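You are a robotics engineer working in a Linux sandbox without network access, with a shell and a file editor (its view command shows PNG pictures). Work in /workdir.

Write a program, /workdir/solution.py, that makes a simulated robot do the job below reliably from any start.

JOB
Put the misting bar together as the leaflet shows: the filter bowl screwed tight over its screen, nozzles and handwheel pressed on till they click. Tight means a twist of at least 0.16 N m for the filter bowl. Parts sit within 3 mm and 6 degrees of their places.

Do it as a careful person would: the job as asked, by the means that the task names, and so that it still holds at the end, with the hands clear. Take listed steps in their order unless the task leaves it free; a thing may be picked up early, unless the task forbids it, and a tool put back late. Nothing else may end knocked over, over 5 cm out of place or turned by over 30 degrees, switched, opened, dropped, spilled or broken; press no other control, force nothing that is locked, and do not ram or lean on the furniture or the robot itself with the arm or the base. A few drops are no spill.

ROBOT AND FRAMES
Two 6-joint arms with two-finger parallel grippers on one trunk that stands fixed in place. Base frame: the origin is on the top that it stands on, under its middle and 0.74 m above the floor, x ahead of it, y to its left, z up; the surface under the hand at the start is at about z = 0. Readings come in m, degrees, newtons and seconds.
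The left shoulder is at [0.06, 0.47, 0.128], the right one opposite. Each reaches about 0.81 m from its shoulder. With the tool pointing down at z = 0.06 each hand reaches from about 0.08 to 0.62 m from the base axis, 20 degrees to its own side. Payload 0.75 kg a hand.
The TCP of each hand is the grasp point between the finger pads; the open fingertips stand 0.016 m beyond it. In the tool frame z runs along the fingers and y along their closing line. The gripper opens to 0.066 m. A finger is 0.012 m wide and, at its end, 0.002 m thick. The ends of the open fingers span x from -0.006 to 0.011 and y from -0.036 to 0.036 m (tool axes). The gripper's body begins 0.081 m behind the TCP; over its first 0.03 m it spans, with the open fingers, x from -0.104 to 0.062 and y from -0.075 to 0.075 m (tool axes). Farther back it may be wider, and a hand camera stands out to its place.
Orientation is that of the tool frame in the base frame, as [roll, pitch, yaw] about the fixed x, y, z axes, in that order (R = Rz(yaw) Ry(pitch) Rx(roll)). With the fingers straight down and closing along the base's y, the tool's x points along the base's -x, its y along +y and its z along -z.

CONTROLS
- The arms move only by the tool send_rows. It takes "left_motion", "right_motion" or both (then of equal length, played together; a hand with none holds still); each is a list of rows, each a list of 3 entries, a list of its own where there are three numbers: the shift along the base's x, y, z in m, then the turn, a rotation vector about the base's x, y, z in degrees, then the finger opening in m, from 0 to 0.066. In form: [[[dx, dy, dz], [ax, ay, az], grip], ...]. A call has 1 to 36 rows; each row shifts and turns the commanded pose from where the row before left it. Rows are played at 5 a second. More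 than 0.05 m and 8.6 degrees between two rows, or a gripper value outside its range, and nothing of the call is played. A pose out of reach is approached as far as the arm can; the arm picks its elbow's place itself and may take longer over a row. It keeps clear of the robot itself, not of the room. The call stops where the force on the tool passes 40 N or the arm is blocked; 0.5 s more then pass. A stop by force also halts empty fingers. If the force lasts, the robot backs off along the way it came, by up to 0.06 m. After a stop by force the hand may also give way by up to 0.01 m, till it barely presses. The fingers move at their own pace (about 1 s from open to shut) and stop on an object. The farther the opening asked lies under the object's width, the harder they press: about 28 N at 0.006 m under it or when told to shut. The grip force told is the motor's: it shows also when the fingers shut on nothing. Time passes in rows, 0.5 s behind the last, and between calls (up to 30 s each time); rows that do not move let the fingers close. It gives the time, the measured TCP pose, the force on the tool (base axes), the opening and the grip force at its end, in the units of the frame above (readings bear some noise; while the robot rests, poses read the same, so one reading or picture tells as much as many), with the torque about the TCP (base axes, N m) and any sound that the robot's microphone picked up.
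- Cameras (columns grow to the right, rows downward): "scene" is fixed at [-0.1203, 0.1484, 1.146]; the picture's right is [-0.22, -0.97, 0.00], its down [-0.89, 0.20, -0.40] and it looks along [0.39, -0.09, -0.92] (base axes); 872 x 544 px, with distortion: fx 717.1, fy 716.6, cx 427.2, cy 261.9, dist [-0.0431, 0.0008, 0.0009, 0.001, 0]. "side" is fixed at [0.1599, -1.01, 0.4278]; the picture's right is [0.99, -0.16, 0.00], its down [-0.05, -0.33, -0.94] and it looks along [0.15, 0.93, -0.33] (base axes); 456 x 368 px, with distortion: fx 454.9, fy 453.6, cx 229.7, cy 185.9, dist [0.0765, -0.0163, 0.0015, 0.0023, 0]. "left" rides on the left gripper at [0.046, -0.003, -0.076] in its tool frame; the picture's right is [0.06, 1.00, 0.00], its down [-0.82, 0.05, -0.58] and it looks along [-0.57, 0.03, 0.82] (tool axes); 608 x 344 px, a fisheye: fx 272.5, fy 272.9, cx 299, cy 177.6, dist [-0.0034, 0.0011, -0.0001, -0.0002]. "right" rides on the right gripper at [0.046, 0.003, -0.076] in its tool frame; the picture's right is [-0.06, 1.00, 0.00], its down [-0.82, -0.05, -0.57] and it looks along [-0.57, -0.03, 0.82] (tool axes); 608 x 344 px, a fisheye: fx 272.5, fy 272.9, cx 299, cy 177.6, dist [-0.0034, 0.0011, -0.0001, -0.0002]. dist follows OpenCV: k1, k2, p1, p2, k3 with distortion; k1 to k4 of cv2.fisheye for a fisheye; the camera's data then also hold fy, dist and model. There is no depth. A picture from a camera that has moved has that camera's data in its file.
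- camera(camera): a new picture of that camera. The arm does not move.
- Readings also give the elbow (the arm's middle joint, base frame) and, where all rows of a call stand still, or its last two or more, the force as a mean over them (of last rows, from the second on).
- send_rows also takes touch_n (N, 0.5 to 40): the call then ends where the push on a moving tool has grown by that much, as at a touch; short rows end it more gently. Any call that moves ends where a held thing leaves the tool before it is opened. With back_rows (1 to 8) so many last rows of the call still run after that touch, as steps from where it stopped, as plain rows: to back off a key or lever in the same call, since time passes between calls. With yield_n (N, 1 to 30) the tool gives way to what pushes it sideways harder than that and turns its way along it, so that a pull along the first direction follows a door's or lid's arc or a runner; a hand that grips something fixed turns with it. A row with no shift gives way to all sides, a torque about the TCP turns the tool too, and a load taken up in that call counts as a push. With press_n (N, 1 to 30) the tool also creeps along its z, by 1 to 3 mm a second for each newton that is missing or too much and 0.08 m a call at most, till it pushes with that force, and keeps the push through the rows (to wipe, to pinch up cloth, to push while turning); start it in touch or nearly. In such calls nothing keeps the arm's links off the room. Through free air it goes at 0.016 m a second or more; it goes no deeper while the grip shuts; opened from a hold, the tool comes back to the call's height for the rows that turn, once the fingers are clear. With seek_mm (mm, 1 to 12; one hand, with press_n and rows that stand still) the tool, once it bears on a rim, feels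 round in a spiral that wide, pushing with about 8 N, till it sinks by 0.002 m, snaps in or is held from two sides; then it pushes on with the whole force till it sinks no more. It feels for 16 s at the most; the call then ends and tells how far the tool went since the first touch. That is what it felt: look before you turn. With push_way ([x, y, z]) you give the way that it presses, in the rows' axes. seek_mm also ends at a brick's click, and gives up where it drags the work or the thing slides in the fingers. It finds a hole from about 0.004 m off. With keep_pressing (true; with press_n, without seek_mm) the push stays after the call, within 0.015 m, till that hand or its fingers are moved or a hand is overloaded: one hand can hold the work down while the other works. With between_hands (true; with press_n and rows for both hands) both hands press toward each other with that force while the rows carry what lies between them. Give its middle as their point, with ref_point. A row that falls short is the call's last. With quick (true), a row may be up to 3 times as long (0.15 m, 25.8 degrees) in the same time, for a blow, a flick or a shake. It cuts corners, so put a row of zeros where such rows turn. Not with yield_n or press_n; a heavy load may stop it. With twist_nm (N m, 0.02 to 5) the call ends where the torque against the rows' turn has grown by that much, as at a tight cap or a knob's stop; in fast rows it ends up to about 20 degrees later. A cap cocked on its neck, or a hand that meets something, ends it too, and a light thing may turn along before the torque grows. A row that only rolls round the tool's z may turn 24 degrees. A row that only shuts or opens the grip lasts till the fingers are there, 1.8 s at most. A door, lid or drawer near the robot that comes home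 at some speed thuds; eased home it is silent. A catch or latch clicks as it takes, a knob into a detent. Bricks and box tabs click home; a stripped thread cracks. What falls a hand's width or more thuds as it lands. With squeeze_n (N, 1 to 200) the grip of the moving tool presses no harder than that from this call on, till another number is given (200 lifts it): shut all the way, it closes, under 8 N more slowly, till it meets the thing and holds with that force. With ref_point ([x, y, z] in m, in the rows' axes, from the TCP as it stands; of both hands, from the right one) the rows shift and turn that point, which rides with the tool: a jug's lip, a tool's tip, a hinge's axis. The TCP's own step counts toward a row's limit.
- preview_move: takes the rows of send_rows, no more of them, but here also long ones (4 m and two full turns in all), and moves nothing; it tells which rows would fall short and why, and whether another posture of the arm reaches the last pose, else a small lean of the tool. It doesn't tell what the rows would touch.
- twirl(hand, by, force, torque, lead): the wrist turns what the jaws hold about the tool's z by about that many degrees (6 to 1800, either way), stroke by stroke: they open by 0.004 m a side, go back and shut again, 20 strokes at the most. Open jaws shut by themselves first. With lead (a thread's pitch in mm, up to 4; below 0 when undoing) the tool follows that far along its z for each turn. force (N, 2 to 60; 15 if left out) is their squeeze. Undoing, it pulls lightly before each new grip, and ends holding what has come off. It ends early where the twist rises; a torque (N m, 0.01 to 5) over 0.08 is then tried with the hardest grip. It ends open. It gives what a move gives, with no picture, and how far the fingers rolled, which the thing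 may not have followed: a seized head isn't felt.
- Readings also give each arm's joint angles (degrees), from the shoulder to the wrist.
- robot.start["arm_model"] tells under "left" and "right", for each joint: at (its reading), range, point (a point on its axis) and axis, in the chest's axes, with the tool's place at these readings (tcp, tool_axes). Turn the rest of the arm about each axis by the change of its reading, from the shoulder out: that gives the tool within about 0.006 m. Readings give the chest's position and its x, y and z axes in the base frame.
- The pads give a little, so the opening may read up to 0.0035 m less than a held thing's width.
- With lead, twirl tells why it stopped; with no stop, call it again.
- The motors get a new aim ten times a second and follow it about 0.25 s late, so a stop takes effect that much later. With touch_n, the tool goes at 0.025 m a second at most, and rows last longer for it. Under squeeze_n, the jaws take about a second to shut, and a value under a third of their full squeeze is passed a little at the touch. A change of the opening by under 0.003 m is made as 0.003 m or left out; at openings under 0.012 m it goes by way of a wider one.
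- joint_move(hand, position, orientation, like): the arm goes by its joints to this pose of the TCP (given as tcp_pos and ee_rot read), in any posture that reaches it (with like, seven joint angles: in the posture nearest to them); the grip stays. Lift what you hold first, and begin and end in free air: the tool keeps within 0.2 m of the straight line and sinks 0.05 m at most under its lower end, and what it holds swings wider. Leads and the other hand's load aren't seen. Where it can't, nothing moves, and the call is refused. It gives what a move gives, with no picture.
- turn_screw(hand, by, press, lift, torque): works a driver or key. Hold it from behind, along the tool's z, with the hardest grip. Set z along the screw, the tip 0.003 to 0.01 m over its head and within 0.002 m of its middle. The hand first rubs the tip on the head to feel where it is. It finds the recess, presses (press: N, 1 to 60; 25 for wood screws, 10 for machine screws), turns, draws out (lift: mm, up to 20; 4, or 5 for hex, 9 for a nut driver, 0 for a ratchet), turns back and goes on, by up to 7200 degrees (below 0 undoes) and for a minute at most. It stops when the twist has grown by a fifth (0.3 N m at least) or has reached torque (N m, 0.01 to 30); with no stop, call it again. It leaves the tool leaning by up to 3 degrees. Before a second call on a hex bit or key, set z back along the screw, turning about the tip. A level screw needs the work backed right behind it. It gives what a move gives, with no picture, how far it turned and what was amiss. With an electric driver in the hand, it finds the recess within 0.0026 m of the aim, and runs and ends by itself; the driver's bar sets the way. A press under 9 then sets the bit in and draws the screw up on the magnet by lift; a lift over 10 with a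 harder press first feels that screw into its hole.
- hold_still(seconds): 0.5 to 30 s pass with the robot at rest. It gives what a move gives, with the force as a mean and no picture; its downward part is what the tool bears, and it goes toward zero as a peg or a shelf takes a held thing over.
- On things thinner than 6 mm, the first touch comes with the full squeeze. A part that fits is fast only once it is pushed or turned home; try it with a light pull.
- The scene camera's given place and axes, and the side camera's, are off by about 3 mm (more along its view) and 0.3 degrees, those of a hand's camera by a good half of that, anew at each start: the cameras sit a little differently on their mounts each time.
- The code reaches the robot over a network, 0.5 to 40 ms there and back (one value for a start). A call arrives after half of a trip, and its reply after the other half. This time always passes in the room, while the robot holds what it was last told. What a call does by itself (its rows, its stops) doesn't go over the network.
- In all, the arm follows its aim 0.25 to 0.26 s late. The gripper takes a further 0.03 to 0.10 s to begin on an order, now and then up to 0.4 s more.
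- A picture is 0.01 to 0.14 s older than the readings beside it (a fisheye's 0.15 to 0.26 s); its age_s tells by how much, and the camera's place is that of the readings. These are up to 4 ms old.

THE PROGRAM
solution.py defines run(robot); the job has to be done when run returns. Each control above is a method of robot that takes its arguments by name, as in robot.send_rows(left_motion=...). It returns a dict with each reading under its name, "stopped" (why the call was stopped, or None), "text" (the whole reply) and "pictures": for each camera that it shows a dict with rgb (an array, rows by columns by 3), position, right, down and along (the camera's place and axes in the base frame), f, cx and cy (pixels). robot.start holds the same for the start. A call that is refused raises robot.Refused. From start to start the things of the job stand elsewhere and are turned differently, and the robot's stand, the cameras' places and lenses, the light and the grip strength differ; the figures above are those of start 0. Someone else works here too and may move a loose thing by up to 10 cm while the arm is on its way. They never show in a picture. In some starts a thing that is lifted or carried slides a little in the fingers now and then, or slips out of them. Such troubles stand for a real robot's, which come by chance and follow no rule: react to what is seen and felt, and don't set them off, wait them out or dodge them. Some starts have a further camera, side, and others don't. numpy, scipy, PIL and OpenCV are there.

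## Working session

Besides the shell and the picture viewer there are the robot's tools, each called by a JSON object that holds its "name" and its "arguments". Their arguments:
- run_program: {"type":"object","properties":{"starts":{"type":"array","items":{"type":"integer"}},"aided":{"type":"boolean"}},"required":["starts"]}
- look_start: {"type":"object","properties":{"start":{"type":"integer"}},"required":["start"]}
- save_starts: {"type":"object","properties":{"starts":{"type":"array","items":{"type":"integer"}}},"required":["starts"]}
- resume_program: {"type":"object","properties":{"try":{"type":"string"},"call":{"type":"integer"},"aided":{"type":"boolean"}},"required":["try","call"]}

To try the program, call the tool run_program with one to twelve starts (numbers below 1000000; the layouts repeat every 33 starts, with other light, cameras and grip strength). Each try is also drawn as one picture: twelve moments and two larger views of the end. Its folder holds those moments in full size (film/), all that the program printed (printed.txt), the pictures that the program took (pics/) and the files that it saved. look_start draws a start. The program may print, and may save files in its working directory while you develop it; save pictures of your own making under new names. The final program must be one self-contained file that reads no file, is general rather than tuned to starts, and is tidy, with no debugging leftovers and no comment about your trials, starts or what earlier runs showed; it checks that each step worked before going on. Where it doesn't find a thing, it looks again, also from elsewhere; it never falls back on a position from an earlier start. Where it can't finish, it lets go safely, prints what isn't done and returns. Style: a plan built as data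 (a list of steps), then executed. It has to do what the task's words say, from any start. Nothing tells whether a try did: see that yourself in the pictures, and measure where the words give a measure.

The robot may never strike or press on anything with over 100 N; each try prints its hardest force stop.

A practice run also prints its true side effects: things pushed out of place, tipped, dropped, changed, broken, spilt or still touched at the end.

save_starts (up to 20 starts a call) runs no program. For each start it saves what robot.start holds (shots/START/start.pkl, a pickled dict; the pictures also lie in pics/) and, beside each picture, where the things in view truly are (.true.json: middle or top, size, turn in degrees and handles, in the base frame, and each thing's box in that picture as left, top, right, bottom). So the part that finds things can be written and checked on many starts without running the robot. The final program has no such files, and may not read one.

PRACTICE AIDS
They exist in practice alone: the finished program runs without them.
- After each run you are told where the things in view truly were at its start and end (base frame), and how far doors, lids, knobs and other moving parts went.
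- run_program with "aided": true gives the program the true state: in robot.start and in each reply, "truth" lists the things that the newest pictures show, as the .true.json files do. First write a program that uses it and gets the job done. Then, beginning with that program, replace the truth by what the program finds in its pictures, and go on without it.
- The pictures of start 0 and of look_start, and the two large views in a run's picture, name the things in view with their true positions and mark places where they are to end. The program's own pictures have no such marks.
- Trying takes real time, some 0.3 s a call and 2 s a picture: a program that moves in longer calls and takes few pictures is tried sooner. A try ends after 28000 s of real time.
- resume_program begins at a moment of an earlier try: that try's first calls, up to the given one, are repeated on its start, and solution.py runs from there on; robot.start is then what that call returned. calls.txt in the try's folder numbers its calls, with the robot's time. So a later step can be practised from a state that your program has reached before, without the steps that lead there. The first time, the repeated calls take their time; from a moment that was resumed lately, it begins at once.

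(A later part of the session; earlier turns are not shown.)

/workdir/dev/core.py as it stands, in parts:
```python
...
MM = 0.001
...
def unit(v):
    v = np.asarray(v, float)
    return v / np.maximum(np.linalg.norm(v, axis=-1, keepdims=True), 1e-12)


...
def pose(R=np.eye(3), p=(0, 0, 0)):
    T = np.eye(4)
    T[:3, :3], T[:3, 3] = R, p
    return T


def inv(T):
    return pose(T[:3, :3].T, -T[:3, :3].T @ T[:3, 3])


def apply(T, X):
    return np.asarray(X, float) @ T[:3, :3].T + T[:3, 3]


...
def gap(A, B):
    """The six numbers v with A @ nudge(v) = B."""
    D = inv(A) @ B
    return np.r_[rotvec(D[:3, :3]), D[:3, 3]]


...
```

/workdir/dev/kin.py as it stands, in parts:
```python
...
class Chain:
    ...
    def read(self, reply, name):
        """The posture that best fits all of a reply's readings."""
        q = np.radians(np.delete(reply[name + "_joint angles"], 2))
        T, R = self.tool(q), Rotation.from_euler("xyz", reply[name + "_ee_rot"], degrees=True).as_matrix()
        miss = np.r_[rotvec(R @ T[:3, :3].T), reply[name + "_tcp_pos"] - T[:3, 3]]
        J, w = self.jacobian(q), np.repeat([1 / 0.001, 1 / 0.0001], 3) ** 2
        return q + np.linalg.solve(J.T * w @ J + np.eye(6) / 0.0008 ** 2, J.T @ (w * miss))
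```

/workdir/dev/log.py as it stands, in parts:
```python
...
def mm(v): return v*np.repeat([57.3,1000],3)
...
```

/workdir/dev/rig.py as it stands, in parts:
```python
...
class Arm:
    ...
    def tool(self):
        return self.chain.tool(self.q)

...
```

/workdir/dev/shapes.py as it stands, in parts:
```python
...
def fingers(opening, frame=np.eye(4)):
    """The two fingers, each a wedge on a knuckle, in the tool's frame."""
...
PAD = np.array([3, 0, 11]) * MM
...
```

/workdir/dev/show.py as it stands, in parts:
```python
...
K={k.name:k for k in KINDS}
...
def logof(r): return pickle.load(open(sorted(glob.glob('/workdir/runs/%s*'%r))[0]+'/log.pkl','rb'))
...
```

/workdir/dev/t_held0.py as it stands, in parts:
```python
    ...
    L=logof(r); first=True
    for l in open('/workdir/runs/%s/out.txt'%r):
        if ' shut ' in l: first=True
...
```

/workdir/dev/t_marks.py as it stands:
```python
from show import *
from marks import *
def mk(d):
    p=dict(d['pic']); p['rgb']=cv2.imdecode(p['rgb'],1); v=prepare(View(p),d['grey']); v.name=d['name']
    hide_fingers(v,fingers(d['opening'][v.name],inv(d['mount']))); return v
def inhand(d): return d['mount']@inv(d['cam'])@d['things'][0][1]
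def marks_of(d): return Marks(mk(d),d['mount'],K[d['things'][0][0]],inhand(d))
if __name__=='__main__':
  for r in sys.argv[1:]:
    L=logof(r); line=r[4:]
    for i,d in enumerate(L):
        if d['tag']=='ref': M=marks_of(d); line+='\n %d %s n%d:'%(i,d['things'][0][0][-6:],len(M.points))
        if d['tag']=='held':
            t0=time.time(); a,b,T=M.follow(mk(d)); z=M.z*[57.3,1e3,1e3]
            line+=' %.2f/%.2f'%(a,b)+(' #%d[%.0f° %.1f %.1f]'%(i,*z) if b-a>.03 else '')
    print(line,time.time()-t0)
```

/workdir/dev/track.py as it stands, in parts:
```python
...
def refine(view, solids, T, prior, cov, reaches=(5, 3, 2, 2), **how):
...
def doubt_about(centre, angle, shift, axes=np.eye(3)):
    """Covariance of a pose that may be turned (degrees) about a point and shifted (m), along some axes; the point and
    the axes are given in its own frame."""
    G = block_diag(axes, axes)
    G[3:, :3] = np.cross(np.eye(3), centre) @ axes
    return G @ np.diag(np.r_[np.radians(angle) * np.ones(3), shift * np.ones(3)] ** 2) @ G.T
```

```bash
cd /workdir/runs && sed -n '/riser 2 into its socket 0/,/press nozzle 1 on 0/p' 021_start37/out.txt | grep -v "  nozzle\|pipe \|push [0-9]" | cut -c1-150 | head -70
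```

```text
 459 STEP push riser 2 into its socket 0 (real 460 s)
 466   stock right #53
 466       riser [ 410.5 -291.6   52.9] tilt 0 head -69 sc 0.84
 466       riser [ 408.8 -343.8   53. ] tilt 0 head -69 sc 0.83
 466   grasp riser [ 410.5 -291.6   52.9] tilt 0 head -69 sc 0.84 right 0.47 slant 0 29.6
 476     pre riser [ 409.6 -291.6   53.3] tilt 0 head 157 sc 0.84 0.73 [-0.93  0.02  0.38] #54
 481     at grasp miss [-0.27 -0.68 -0.82] F [ 0.15 -0.35  0.27] open 29.7 0.0
 482     shut miss [-0.74 -1.11 -2.55] F [0.55 0.36 2.39] open 15.4 30.2
 486 TROUBLE the fingers did not close on the riser as they should
 486 STEP push riser 2 into its socket 1 (real 482 s)
 492   stock scene #56
 492       riser [ 409.1 -295.7   53. ] tilt 0 head -55 sc 0.76
 492       riser [ 408.2 -346.8   53. ] tilt 0 head -74 sc 0.75
 492       riser [ 411.3 -243.2   53. ] tilt 0 head 13 sc 0.70
 502   stock right #57
 502       riser [ 410.8 -291.8   52.7] tilt 0 head -142 sc 0.88
 502       riser [ 409.5 -343.6   52.8] tilt 0 head 130 sc 0.85
 502   grasp riser [ 409.5 -343.6   52.8] tilt 0 head 130 sc 0.85 right 0.49 slant -0 29.6
 513     pre riser [ 408.6 -343.5   53.1] tilt 0 head 156 sc 0.85 0.69 [-0.93  0.12  0.32] #58
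 520     at grasp miss [ 0.51  0.29 -1.33] F [-0.15  0.14  0.82] open 29.5 0.2
 521     shut miss [-0.02  0.06 -1.66] F [0.33 0.28 0.82] open 15.4 29.9
 525 TROUBLE the fingers did not close on the riser as they should
 525 STEP push riser 2 into its socket 2 (real 518 s)
 531   stock scene #60
 531       riser [ 409.5 -295.4   53. ] tilt 0 head -53 sc 0.75
 531       riser [ 408.6 -346.1   53. ] tilt 0 head -102 sc 0.74
 531       riser [ 411.3 -243.1   53. ] tilt 0 head -9 sc 0.70
 540   stock right #61
 540       riser [ 408.8 -343.4   53. ] tilt 0 head -154 sc 0.90
 540       riser [ 409.7 -292.6   53.1] tilt 0 head -63 sc 0.85
 540       riser [ 411.2 -240.    53.3] tilt 0 head 157 sc 0.81
 540   grasp riser [ 411.2 -240.    53.3] tilt 0 head 157 sc 0.81 right 0.43 slant 0 29.6
 549     pre riser [ 411.  -240.1   53.5] tilt 0 head 158 sc 0.81 0.73 [-0.25 -0.04  0.29] #62
 554     at grasp miss [-0.08  0.03 -0.2 ] F [-0.05  0.11  1.11] open 29.5 0.1
 555     shut miss [-0.   -0.29 -0.49] F [0.31 0.02 1.32] open 10.6 30.2
 555     ref 0.42 [-0.04 -1.7  -0.   -1.97 -0.05 -1.17] #63
 557   seating right 0.53
 567     held [(0.42, [-0.2, 0.7, -0.0, -0.8, -0.1, -0.4]), (0.48, [-1.2, 12.5, 0.4, -4.5, 0.1, 8.5])] #65
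 573     lined up miss [ 0.7  -0.39 -0.45] F [-0.32  0.3   0.89] open 10.6 29.9
 593     seat riser 2 0.79 [-0.18 -0.15  0.    0.29 -0.14  1.74] #68
 593 STEP push riser 3 into its socket 0 (real 590 s)
 599   stock right #69
 599       riser [ 410.4 -291.7   53. ] tilt 0 head -59 sc 0.88
 599       riser [ 409.4 -342.8   52.8] tilt 0 head -90 sc 0.87
 599   grasp riser [ 409.4 -342.8   52.8] tilt 0 head -90 sc 0.87 right 0.98 slant -0 29.6
 609     pre riser [ 408.4 -342.7   53.1] tilt 0 head 147 sc 0.87 0.7 [-0.97  0.15  0.29] #70
 615     at grasp miss [ 1.19 -0.54 -1.2 ] F [ 0.04 -0.27  0.97] open 29.9 0.1
 616     shut miss [ 0.76 -0.5  -1.41] F [0.16 0.01 0.53] open 15.4 29.6
 619 TROUBLE the fingers did not close on the riser as they should
 619 STEP push riser 3 into its socket 1 (real 613 s)
 626   stock scene #72
 626       riser [ 408.6 -295.8   53. ] tilt 0 head -9 sc 0.75
 626       riser [ 407.8 -347.2   53. ] tilt 0 head -79 sc 0.74
 635   stock right #73
 635       riser [ 409.6 -292.3   52.7] tilt 0 head -91 sc 0.87
 635       riser [ 408.7 -344.    52.9] tilt 0 head -104 sc 0.84
 635   grasp riser [ 409.6 -292.3   52.7] tilt 0 head -91 sc 0.87 right 0.98 slant -30 29.6
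 646     pre riser [ 409.9 -294.6   53.5] tilt 1 head -103 sc 0.87 0.56 [ 0.31 -2.28  0.81] #74
 654     at grasp miss [1.26 0.91 0.78] F [0.12 0.44 0.78] open 29.5 0.0
 655     shut miss [1.21 0.24 1.36] F [-1.08  0.66  4.17] open 10.6 30.2
 655     ref 0.0 [ 0.29  2.11  0.55  0.55 -0.07 -0.32] #75
 657   seating right 0.63
 671     held [(0.0, [-0.4, 3.1, -1.1, -1.6, 0.0, -1.0]), (0.77, [-0.4, -2.7, -0.4, -0.6, -0.3, -1.2])] #77
 671     SLID
 672     lined up miss [ 0.57 -0.37 -0.3 ] F [0.12 0.42 0.81] open 10.6 30.0
 692     seat riser 3 0.57 [-0.66 -0.36  0.    0.16 -0.38 -0.02] #80
 692 STEP push riser 4 into its socket 0 (real 691 s)
 698   stock right #81
 698       riser [ 412.  -343.2   52.9] tilt 0 head -15 sc 0.86
 698   grasp riser [ 412.  -343.2   52.9] tilt 0 head -15 sc 0.86 right 0.6 slant -15 29.6
```

```bash
cd /workdir/runs && sed -n '/press nozzle 3 on 0/,/press nozzle 3 on 5/p' 021_start37/out.txt | grep -v "pipe " | cut -c1-170 | head -48; awk '$2>994 && $2<1030' 021_start37/calls.txt | tr '\n' ';'
```

```text
 907 STEP press nozzle 3 on 0 (real 909 s)
 919   stock right #109
 919       nozzle [ 372.6 -173.4    9.9] tilt 89 head 35 sc 0.79
 919   grasp nozzle [ 372.6 -173.4    9.9] tilt 89 head 35 sc 0.79 right 2.43 slant 90 38.0
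 923     pre nozzle [ 373.2 -173.6    9.9] tilt 90 head 34 sc 0.79 0.71 [ 0.57 -0.12  0.01] #110
 928     at grasp miss [0.63 1.06 0.45] F [0.1  0.18 1.04] open 38.1 0.1
 930     shut miss [1.04 0.89 0.03] F [-0.15 -0.01  0.86] open 18.9 31.0
 930     ref 0.8 [ 0.    0.84  0.28  0.52 -0.22 -2.19] #111
 932   seating right 2.36
 946     held [(0.6, [0.0, 2.0, 0.2, -0.1, -0.2, -0.7]), (0.61, [0.0, 2.3, 0.5, -0.1, -0.2, -0.8])] #113
 948     lined up miss [ 0.43 -0.15  0.72] F [0.02 0.03 0.71] open 18.9 30.0
 949       push 0 h 12.05 side [0.55 0.12] [ 0.6 -0.8  4.3] open 18.9
 950       push 0 h 12.05 side [0.55 0.12] [ 0.  -1.   4.1] open 18.9
 952       push 7.0 h 12.18 side [0.23 0.95] [0.  0.3 8.2] open 18.9
 953       push 14.0 h 9.56 side [-0.23  1.5 ] [-0.8 -0.6 11.5] open 19.1
 954       push 21.0 h 4.18 side [-0.2  1.5] [ 0.   0.1 17.3] open 18.9
 956       push 21.0 h 3.86 side [-0.39  2.13] [ 0.4 -0.4 20.5] open 18.9
 957       push 28.0 h -3.41 side [-0.61  2.4 ] [-0.7 -1.  22.3] open 18.7
 958       push 28.0 h -9.85 side [-0.7   2.37] [-0.4 -0.6 22.2] open 18.7
 960       push 28.0 h -20.78 side [-0.98 -0.03] [ 0.2 -1.4 21.7] open 10.6
 962     seat nozzle 3 0.2 [ 0.23 -0.17 -0.   -0.04 -0.09  3.1 ] #115
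 964 TROUBLE the nozzle has slipped
 964 STEP press nozzle 3 on 1 (real 978 s)
 975   stock scene #117
 975       nozzle [ 464.2 -316.9   18.1] tilt 94 head 1 sc 0.57
 975   seating right 3.13
 983     held [(0.02, [-0.0, -0.3, -0.0, -0.3, 0.0, -0.2]), (0.34, [-0.0, 40.5, -0.1, -10.7, 0.1, -15.5])] #118
 990     pre nozzle [240.3  15.2 263.6] tilt 69 head 90 sc 1.00 0.42 [ 0.02  1.29 -1.03] #119
 994     at grasp miss [ 0.24  0.01 -0.6 ] F [-1.04  0.93 -0.23] open 66.0 0.2
1000     shut miss [ 0.68 -0.74 -0.63] F [-0.96  1.51 -0.2 ] open 20.7 30.4
1000     ref 0.0 [ 0. -0. -0. -0. -0. -0.] #120
1014     heard: thud, thud
1016 TROUBLE stopped in row 7 (right hand): the force on the tool passed its limit at 40 N (the readings are from after the stop) (hand on the other arm); the commanded p
1016 STEP press nozzle 3 on 2 (real 1026 s)
1017 TROUBLE there is no free way for the left arm
1017 STEP press nozzle 3 on 3 (real 1027 s)
1020 TROUBLE stopped in row 8 (left hand): the arm was blocked (hand on the other arm); the commanded pose is now the measured one
1020 STEP press nozzle 3 on 4 (real 1030 s)
1024 TROUBLE stopped in row 10 (left hand): the arm was blocked (hand on the other arm); the commanded pose is now the measured one
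1024 STEP press nozzle 3 on 5 (real 1032 s)
500 994.8 s send_rows;501 1000.5 s send_rows;502 1000.6 s camera;503 1006.3 s send_rows;504 1008.4 s send_rows;505 1014.2 s send_rows;506 1016.1 s send_rows;507 1017.4 s send_rows;508 1020.8 s send_rows;509 1022.0 s send_rows;510 1024.5 s send_rows;511 1026.3 s send_rows;
```

```bash
cd /workdir/dev && python3 show.py 021_start37 111,113,115,118,120,121
```

```text
(no output)
```

View /workdir/dev/a.png

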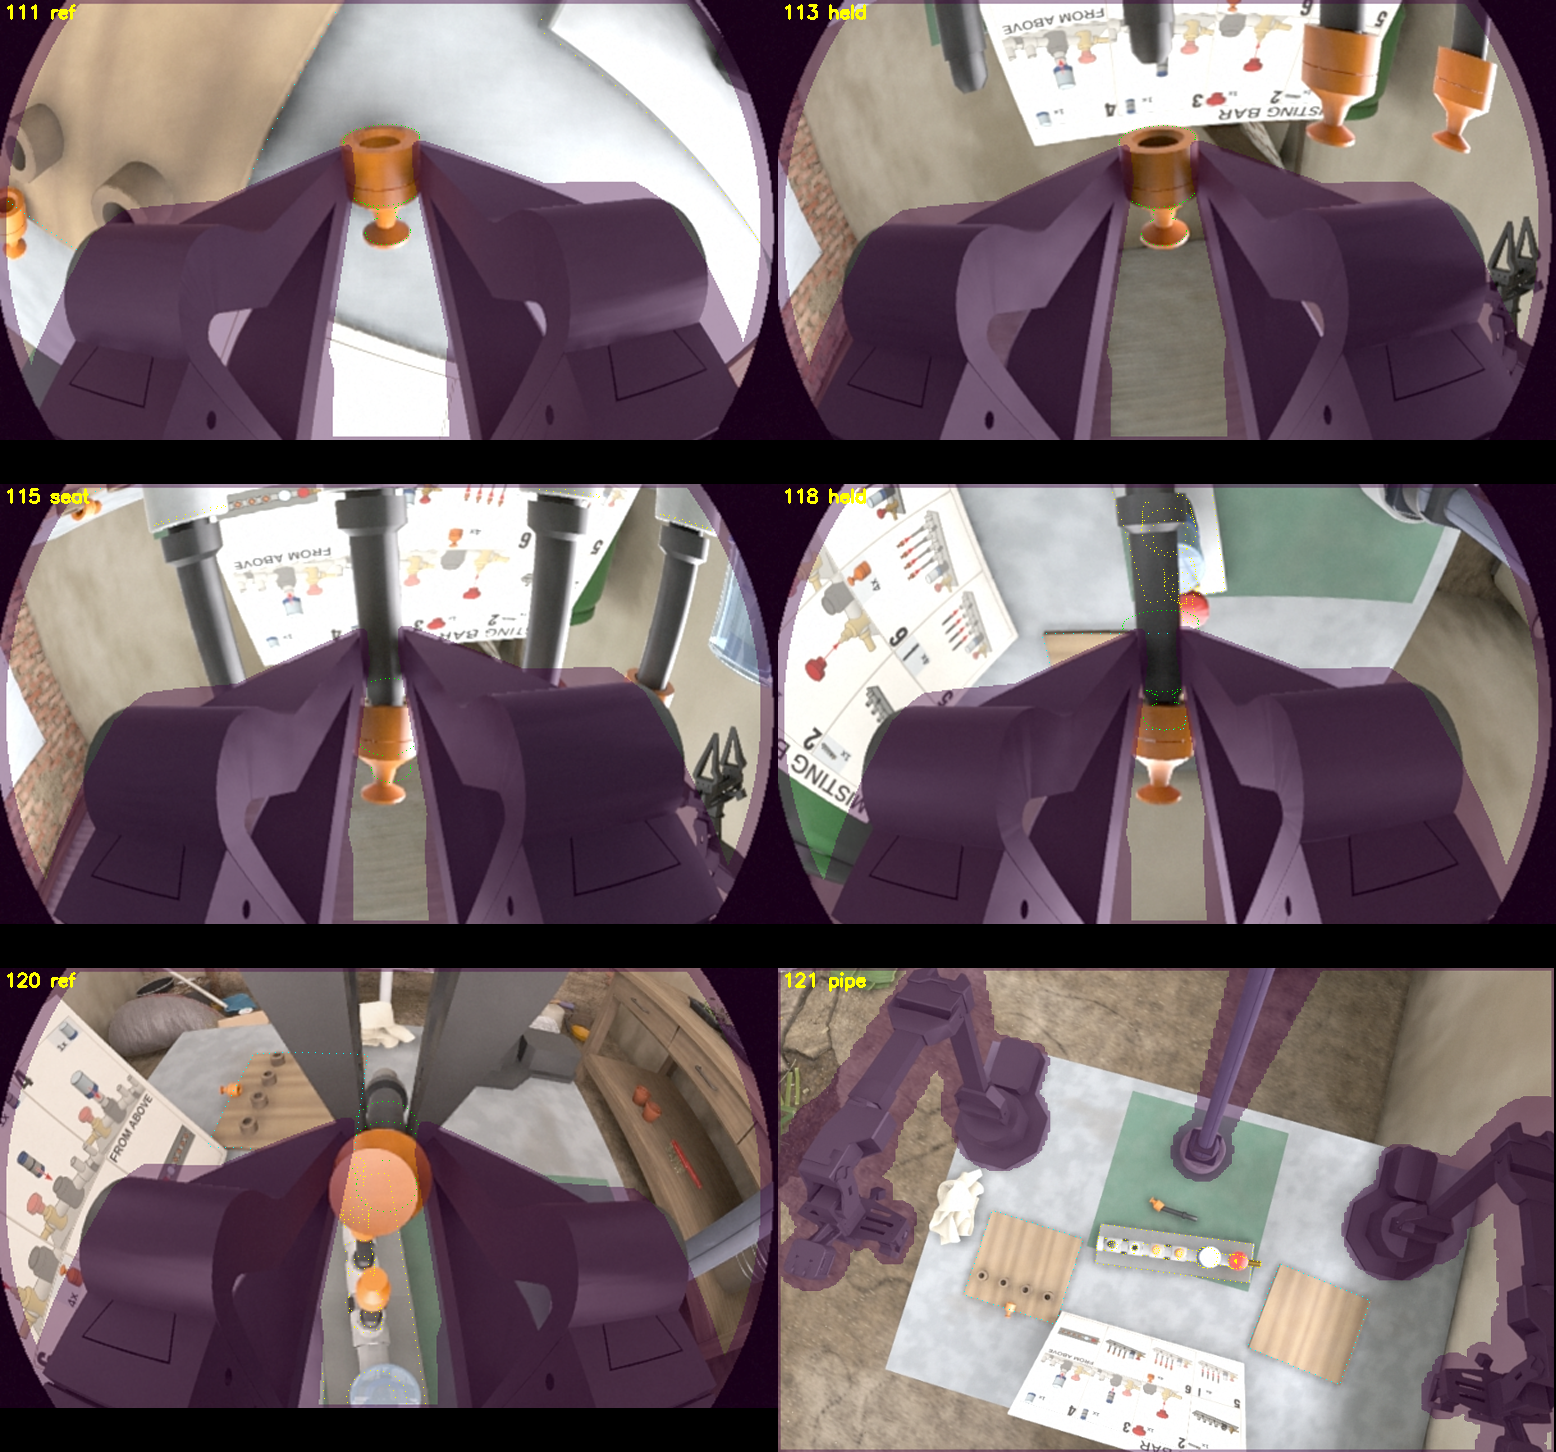

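```bash
cd /workdir/dev && cat > t_ref.py <<'E'
from t_marks import *
import re
def fit(d,T,ang,sh):
    v=mk(d); back=inv(T); k=K[d['things'][0][0]]; tool=d['cam']@inv(d['mount'])
    cov=doubt_about(apply(back,PAD),ang,np.array(sh)*MM,back[:3,:3])
    f=refine(v,k.solids,inv(d['mount'])@T,inv(d['mount'])@T,cov,reaches=(6,4,3,2,2),up=(tool@T)[2,:3],others=fingers(d['opening'][v.name],back))
    g=mm(gap(pose(p=PAD),d['mount']@f.T@back@pose(p=PAD))); return f.score,g[[1,3,5]]
for r in sys.argv[2:]:
    L=logof(r); txt=open(glob.glob('/workdir/runs/%s/out.txt'%r)[0]).read()
    for i,d in enumerate(L):
        if d['tag']=='ref' and sys.argv[1] in d['things'][0][0]:
            T=inhand(d); G=inv(T); line='%s %3d sl%4.0f'%(r[9:],i,np.degrees(np.arctan2(-G[2,0],-G[2,2])))
            for e in [d]+[e for e in L[i+1:i+3] if e['tag']=='held']:
                s,g=fit(e,T,[.5,3,1],[1.5,.3,2]); line+=' | %.2f %4.0f° %4.1f %4.1f'%(s,*g)
            seg=txt[txt.index('#%d\n'%i):]; seg=seg[:seg.index('STEP')]; P=re.findall(r'push (\S+) h (\S+) side \[\s*(\S+)\s+(\S+)\s*\] \[\s*(\S+)\s+(\S+)\s+(\S+)\s*\]',seg.split('seat ')[0])
            if P and 'SLID' not in seg.split('seat ')[0]:
                P=np.array(P,float); R=(e['cam']@inv(e['mount']))[:3,:3]; w=unit((R[:,2]+0.3*np.sign(R[:2,2]@R[:2,0])*R[:,0])[:2]); 
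                line+=' || h0 %.1f end h %.1f F%.0f along %.1f Fa %.1f %s'%(P[1,1],P[-1,1],P[-1,6],P[-1,2:4]@w,P[-1,4:6]@w,'snap' if 'snap' in seg.split('seat ')[0] else '')
            print(line)
E
python3 t_ref.py nozzle 021_start3 021_start34 021_start37 021_start39 021_start53
```

```text
3  93 sl -60 | 0.95    2°  1.1 -1.2 | 0.49    2°  1.2 -1.4
3 116 sl -90 | 0.86   -0°  0.2 -0.8 | 0.45    1°  0.4 -0.4 || h0 12.3 end h -22.9 F4 along -9.2 Fa -5.9 
3 135 sl -60 | 0.94    1°  0.1 -1.1 | 0.60    0° -0.2 -0.8
3 188 sl  45 | 0.77    6° -0.9  1.4 | 0.56    7° -1.0  2.0 || h0 5.4 end h -25.2 F3 along -4.5 Fa 2.4 
3 204 sl  -0 | 0.96   -1° -0.2 -1.2 | 0.93   -0° -0.3 -1.0 || h0 6.2 end h -10.8 F0 along 0.1 Fa -1.2 
3 230 sl -60 | 0.69   -1°  0.9 -1.5 | 0.64   -0°  1.2 -1.9
34  83 sl -60 | 0.94    1°  0.6 -1.3 | 0.75    1°  0.5 -1.0 || h0 8.0 end h 0.5 F24 along 1.0 Fa 0.2 snap
34  94 sl -75 | 0.56    2°  0.6 -0.3 | 0.74    3°  0.6 -0.3 || h0 7.8 end h -0.5 F18 along 0.6 Fa 0.4 snap
34 109 sl -90 | 0.82    0° -0.5 -0.4 | 0.60    1° -0.6 -0.1 || h0 9.3 end h -0.5 F24 along -0.8 Fa -0.2 snap
34 120 sl -30 | 0.89   -3°  0.2 -4.2 | 0.59   -3°  0.6 -4.0
37  95 sl -90 | 0.81    1° -0.1 -0.2 | 0.53    1° -0.4  0.2 || h0 8.5 end h -5.5 F22 along 0.8 Fa -0.0 snap
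37 103 sl -90 | 0.71   -0° -0.4 -1.6 | 0.41    1°  0.2 -2.0 || h0 8.8 end h 1.0 F19 along 1.2 Fa -0.9 snap
37 111 sl  90 | 0.81    1°  0.6 -2.5 | 0.60    2° -0.2 -0.8 || h0 12.1 end h -20.8 F22 along -1.0 Fa -0.0 
37 120 sl  -0 | 0.00   -0°  0.0 -0.0
37 131 sl -60 | 0.71    1°  0.0 -0.2 | 0.62    2°  0.4 -0.7
37 160 sl -60 | 0.72    1°  1.4 -2.7 | 0.73    2°  1.7 -3.1 || h0 5.6 end h -47.2 F9 along -9.1 Fa -2.8 
37 188 sl -75 | 0.63   -0°  0.3 -1.1 | 0.67    0°  0.3 -1.1 || h0 5.2 end h -11.1 F1 along 0.8 Fa -0.3 
39  80 sl -75 | 0.79    0°  0.5 -0.1 | 0.75    1°  0.5 -0.1 || h0 7.0 end h -4.9 F23 along -0.2 Fa -0.9 snap
39  88 sl -45 | 0.76    0° -0.4 -1.6 | 0.76    1° -0.2 -2.0 || h0 7.1 end h -0.6 F17 along 1.0 Fa 0.0 snap
39  96 sl -45 | 0.68    5°  2.0  0.6 | 0.43   -5°  0.2 -3.7
39 112 sl -90 | 0.86    1°  0.1  0.0 | 0.68    1°  0.0  0.2 || h0 7.2 end h -0.3 F18 along 0.6 Fa -1.3 snap
53  81 sl -60 | 0.94    1°  0.4 -1.2 | 0.49    1°  0.2 -1.1
53 106 sl  60 | 0.80    2°  0.2 -2.8 | 0.54   -1° -1.3  0.4
53 120 sl -60 | 0.74    1° -0.0 -1.9 | 0.58    1°  0.2 -2.2 || h0 6.6 end h -1.4 F26 along 1.1 Fa -0.7 snap
53 129 sl -60 | 0.96    1° -0.1 -1.6 | 0.62    2°  0.1 -1.9 || h0 7.0 end h -0.9 F25 along 0.8 Fa 0.2 snap
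53 140 sl -90 | 0.85   -0°  0.3 -1.0 | 0.47   -1° -0.2 -0.4 || h0 7.8 end h -0.4 F21 along -0.1 Fa 1.4 snap
```

```bash
cd /workdir/dev && ls -la && cat mk.sh && wc -l *.py
```

```text
total 69272
drwxr-xr-x 3 agent agent     4096 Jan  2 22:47 .
drwxr-xr-x 8 agent agent     4096 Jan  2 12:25 ..
-rw-r--r-- 1 agent agent     1224 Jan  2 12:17 Gpipe.pkl
-rw-r--r-- 1 agent agent     1252 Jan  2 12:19 Gpipe2.pkl
-rw-r--r-- 1 agent agent  5192406 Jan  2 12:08 T0.pkl
-rw-r--r-- 1 agent agent  2762040 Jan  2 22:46 a.png
-rw-r--r-- 1 agent agent     2243 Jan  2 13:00 aid.py
-rw-r--r-- 1 agent agent  2277754 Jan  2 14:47 b.png
-rw-r--r-- 1 agent agent     1789 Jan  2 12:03 base.py
-rw-r--r-- 1 agent agent     8517 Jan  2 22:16 bench.py
-rw-r--r-- 1 agent agent  5070879 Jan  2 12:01 c.png
-rw-r--r-- 1 agent agent     9160 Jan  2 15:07 core.py
-rw-r--r-- 1 agent agent      702 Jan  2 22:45 crops.py
-rw-r--r-- 1 agent agent  5012439 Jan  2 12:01 d.png
-rw-r--r-- 1 agent agent      828 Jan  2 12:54 dbg.py
-rw-r--r-- 1 agent agent     1700 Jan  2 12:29 e1.py
-rw-r--r-- 1 agent agent     1582 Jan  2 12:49 e2.py
-rw-r--r-- 1 agent agent      698 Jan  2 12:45 e3.py
-rw-r--r-- 1 agent agent      851 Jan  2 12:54 e4.py
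-rw-r--r-- 1 agent agent     4771 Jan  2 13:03 e5.py
-rw-r--r-- 1 agent agent     3621 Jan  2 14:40 e6.py
-rw-r--r-- 1 agent agent     1787 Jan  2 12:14 fing0.py
-rw-r--r-- 1 agent agent     1837 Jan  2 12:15 fing1.py
-rw-r--r-- 1 agent agent      843 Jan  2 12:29 fr.py
-rw-r--r-- 1 agent agent     3027 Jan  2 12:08 geo0.py
-rw-r--r-- 1 agent agent     6894 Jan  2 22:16 grasp.py
-rw-r--r-- 1 agent agent 20193102 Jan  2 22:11 held.pkl
-rw-r--r-- 1 agent agent 28774985 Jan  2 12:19 items.pkl
-rw-r--r-- 1 agent agent    19533 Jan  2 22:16 job.py
-rw-r--r-- 1 agent agent     4334 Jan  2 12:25 kin.py
-rw-r--r-- 1 agent agent     3295 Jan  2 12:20 kin0.py
-rw-r--r-- 1 agent agent     5080 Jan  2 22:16 kinds.py
-rw-r--r-- 1 agent agent   302278 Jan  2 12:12 left.png
-rw-r--r-- 1 agent agent     1743 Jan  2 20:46 log.py
-rw-r--r-- 1 agent agent    11996 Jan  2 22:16 look.py
-rw-r--r-- 1 agent agent     2013 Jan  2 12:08 m0.py
-rw-r--r-- 1 agent agent     3621 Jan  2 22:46 marks.py
-rwxr-xr-x 1 agent agent      358 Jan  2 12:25 mk.sh
-rw-r--r-- 1 agent agent     1935 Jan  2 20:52 o0.txt
-rw-r--r-- 1 agent agent     2076 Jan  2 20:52 o1.txt
-rw-r--r-- 1 agent agent      572 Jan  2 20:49 off.py
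drwxr-xr-x 2 agent agent     4096 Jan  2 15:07 old
-rw-r--r-- 1 agent agent     3121 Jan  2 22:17 out.txt
-rw-r--r-- 1 agent agent     1209 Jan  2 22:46 p0.txt
-rw-r--r-- 1 agent agent     2040 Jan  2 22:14 p1.txt
-rw-r--r-- 1 agent agent     2247 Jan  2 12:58 parts1.py
-rw-r--r-- 1 agent agent     3759 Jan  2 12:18 pipe1.py
-rw-r--r-- 1 agent agent      992 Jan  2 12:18 pipe2.py
-rw-r--r-- 1 agent agent     1565 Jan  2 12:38 q.py
-rw-r--r-- 1 agent agent    10228 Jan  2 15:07 rig.py
-rw-r--r-- 1 agent agent   353111 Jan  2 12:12 right.png
-rw-r--r-- 1 agent agent    11472 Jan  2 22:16 see.py
-rw-r--r-- 1 agent agent     1414 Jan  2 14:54 sh.py
-rw-r--r-- 1 agent agent     2321 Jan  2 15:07 shapes.py
-rw-r--r-- 1 agent agent     1931 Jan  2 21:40 show.py
-rw-r--r-- 1 agent agent      835 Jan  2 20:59 t3.py
-rw-r--r-- 1 agent agent      691 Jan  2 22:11 t_held0.py
-rw-r--r-- 1 agent agent     1184 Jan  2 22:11 t_held1.py
-rw-r--r-- 1 agent agent      611 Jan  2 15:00 t_leaf.py
-rw-r--r-- 1 agent agent      554 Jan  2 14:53 t_like.py
-rw-r--r-- 1 agent agent      808 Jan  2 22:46 t_marks.py
-rw-r--r-- 1 agent agent      439 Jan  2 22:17 t_noz.py
-rw-r--r-- 1 agent agent      866 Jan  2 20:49 t_plan.py
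-rw-r--r-- 1 agent agent     1216 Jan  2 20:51 t_plan2.py
-rw-r--r-- 1 agent agent     1477 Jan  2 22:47 t_ref.py
-rw-r--r-- 1 agent agent     2062 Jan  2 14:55 t_see.py
-rw-r--r-- 1 agent agent     3833 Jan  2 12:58 tools.py
-rw-r--r-- 1 agent agent     8362 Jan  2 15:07 track.py
-rw-r--r-- 1 agent agent    45850 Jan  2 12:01 truths.txt
-rw-r--r-- 1 agent agent   176700 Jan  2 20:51 w0.pkl
-rw-r--r-- 1 agent agent   258682 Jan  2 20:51 w1.pkl
-rw-r--r-- 1 agent agent    67657 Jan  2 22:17 w2.pkl
-rw-r--r-- 1 agent agent    71414 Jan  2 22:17 w3.pkl
-rw-r--r-- 1 agent agent     4464 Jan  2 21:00 world.py
-rw-r--r-- 1 agent agent      184 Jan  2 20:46 wrap.py
#!/bin/bash
# usage: mk.sh mod1 mod2 ... -> solution.py
cd /workdir/dev
python3 - "$@" <<'PY'
import sys,re
out=[]
for m in sys.argv[1:]:
    s=open(m+'.py').read()
    s=re.sub(r'^from \w+ import \*\n','',s,flags=re.M)
    out.append(s.strip('\n')+'\n')
open('/workdir/solution.py','w').write('\n\n'.join(out))
PY
python3 -m py_compile /workdir/solution.py
    32 aid.py
    35 base.py
   159 bench.py
   220 core.py
    12 crops.py
    11 dbg.py
    27 e1.py
    24 e2.py
    15 e3.py
    16 e4.py
    56 e5.py
    55 e6.py
    27 fing0.py
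    29 fing1.py
    15 fr.py
    50 geo0.py
   121 grasp.py
   446 job.py
    84 kin.py
    49 kin0.py
    97 kinds.py
    23 log.py
   246 look.py
    31 m0.py
    66 marks.py
    14 off.py
    25 parts1.py
    59 pipe1.py
    20 pipe2.py
    22 q.py
   219 rig.py
   220 see.py
    22 sh.py
    46 shapes.py
    26 show.py
    10 t3.py
    13 t_held0.py
    18 t_held1.py
     9 t_leaf.py
    11 t_like.py
    16 t_marks.py
     9 t_noz.py
    14 t_plan.py
    23 t_plan2.py
    19 t_ref.py
    28 t_see.py
    61 tools.py
   161 track.py
    97 world.py
     5 wrap.py
  3113 total
```

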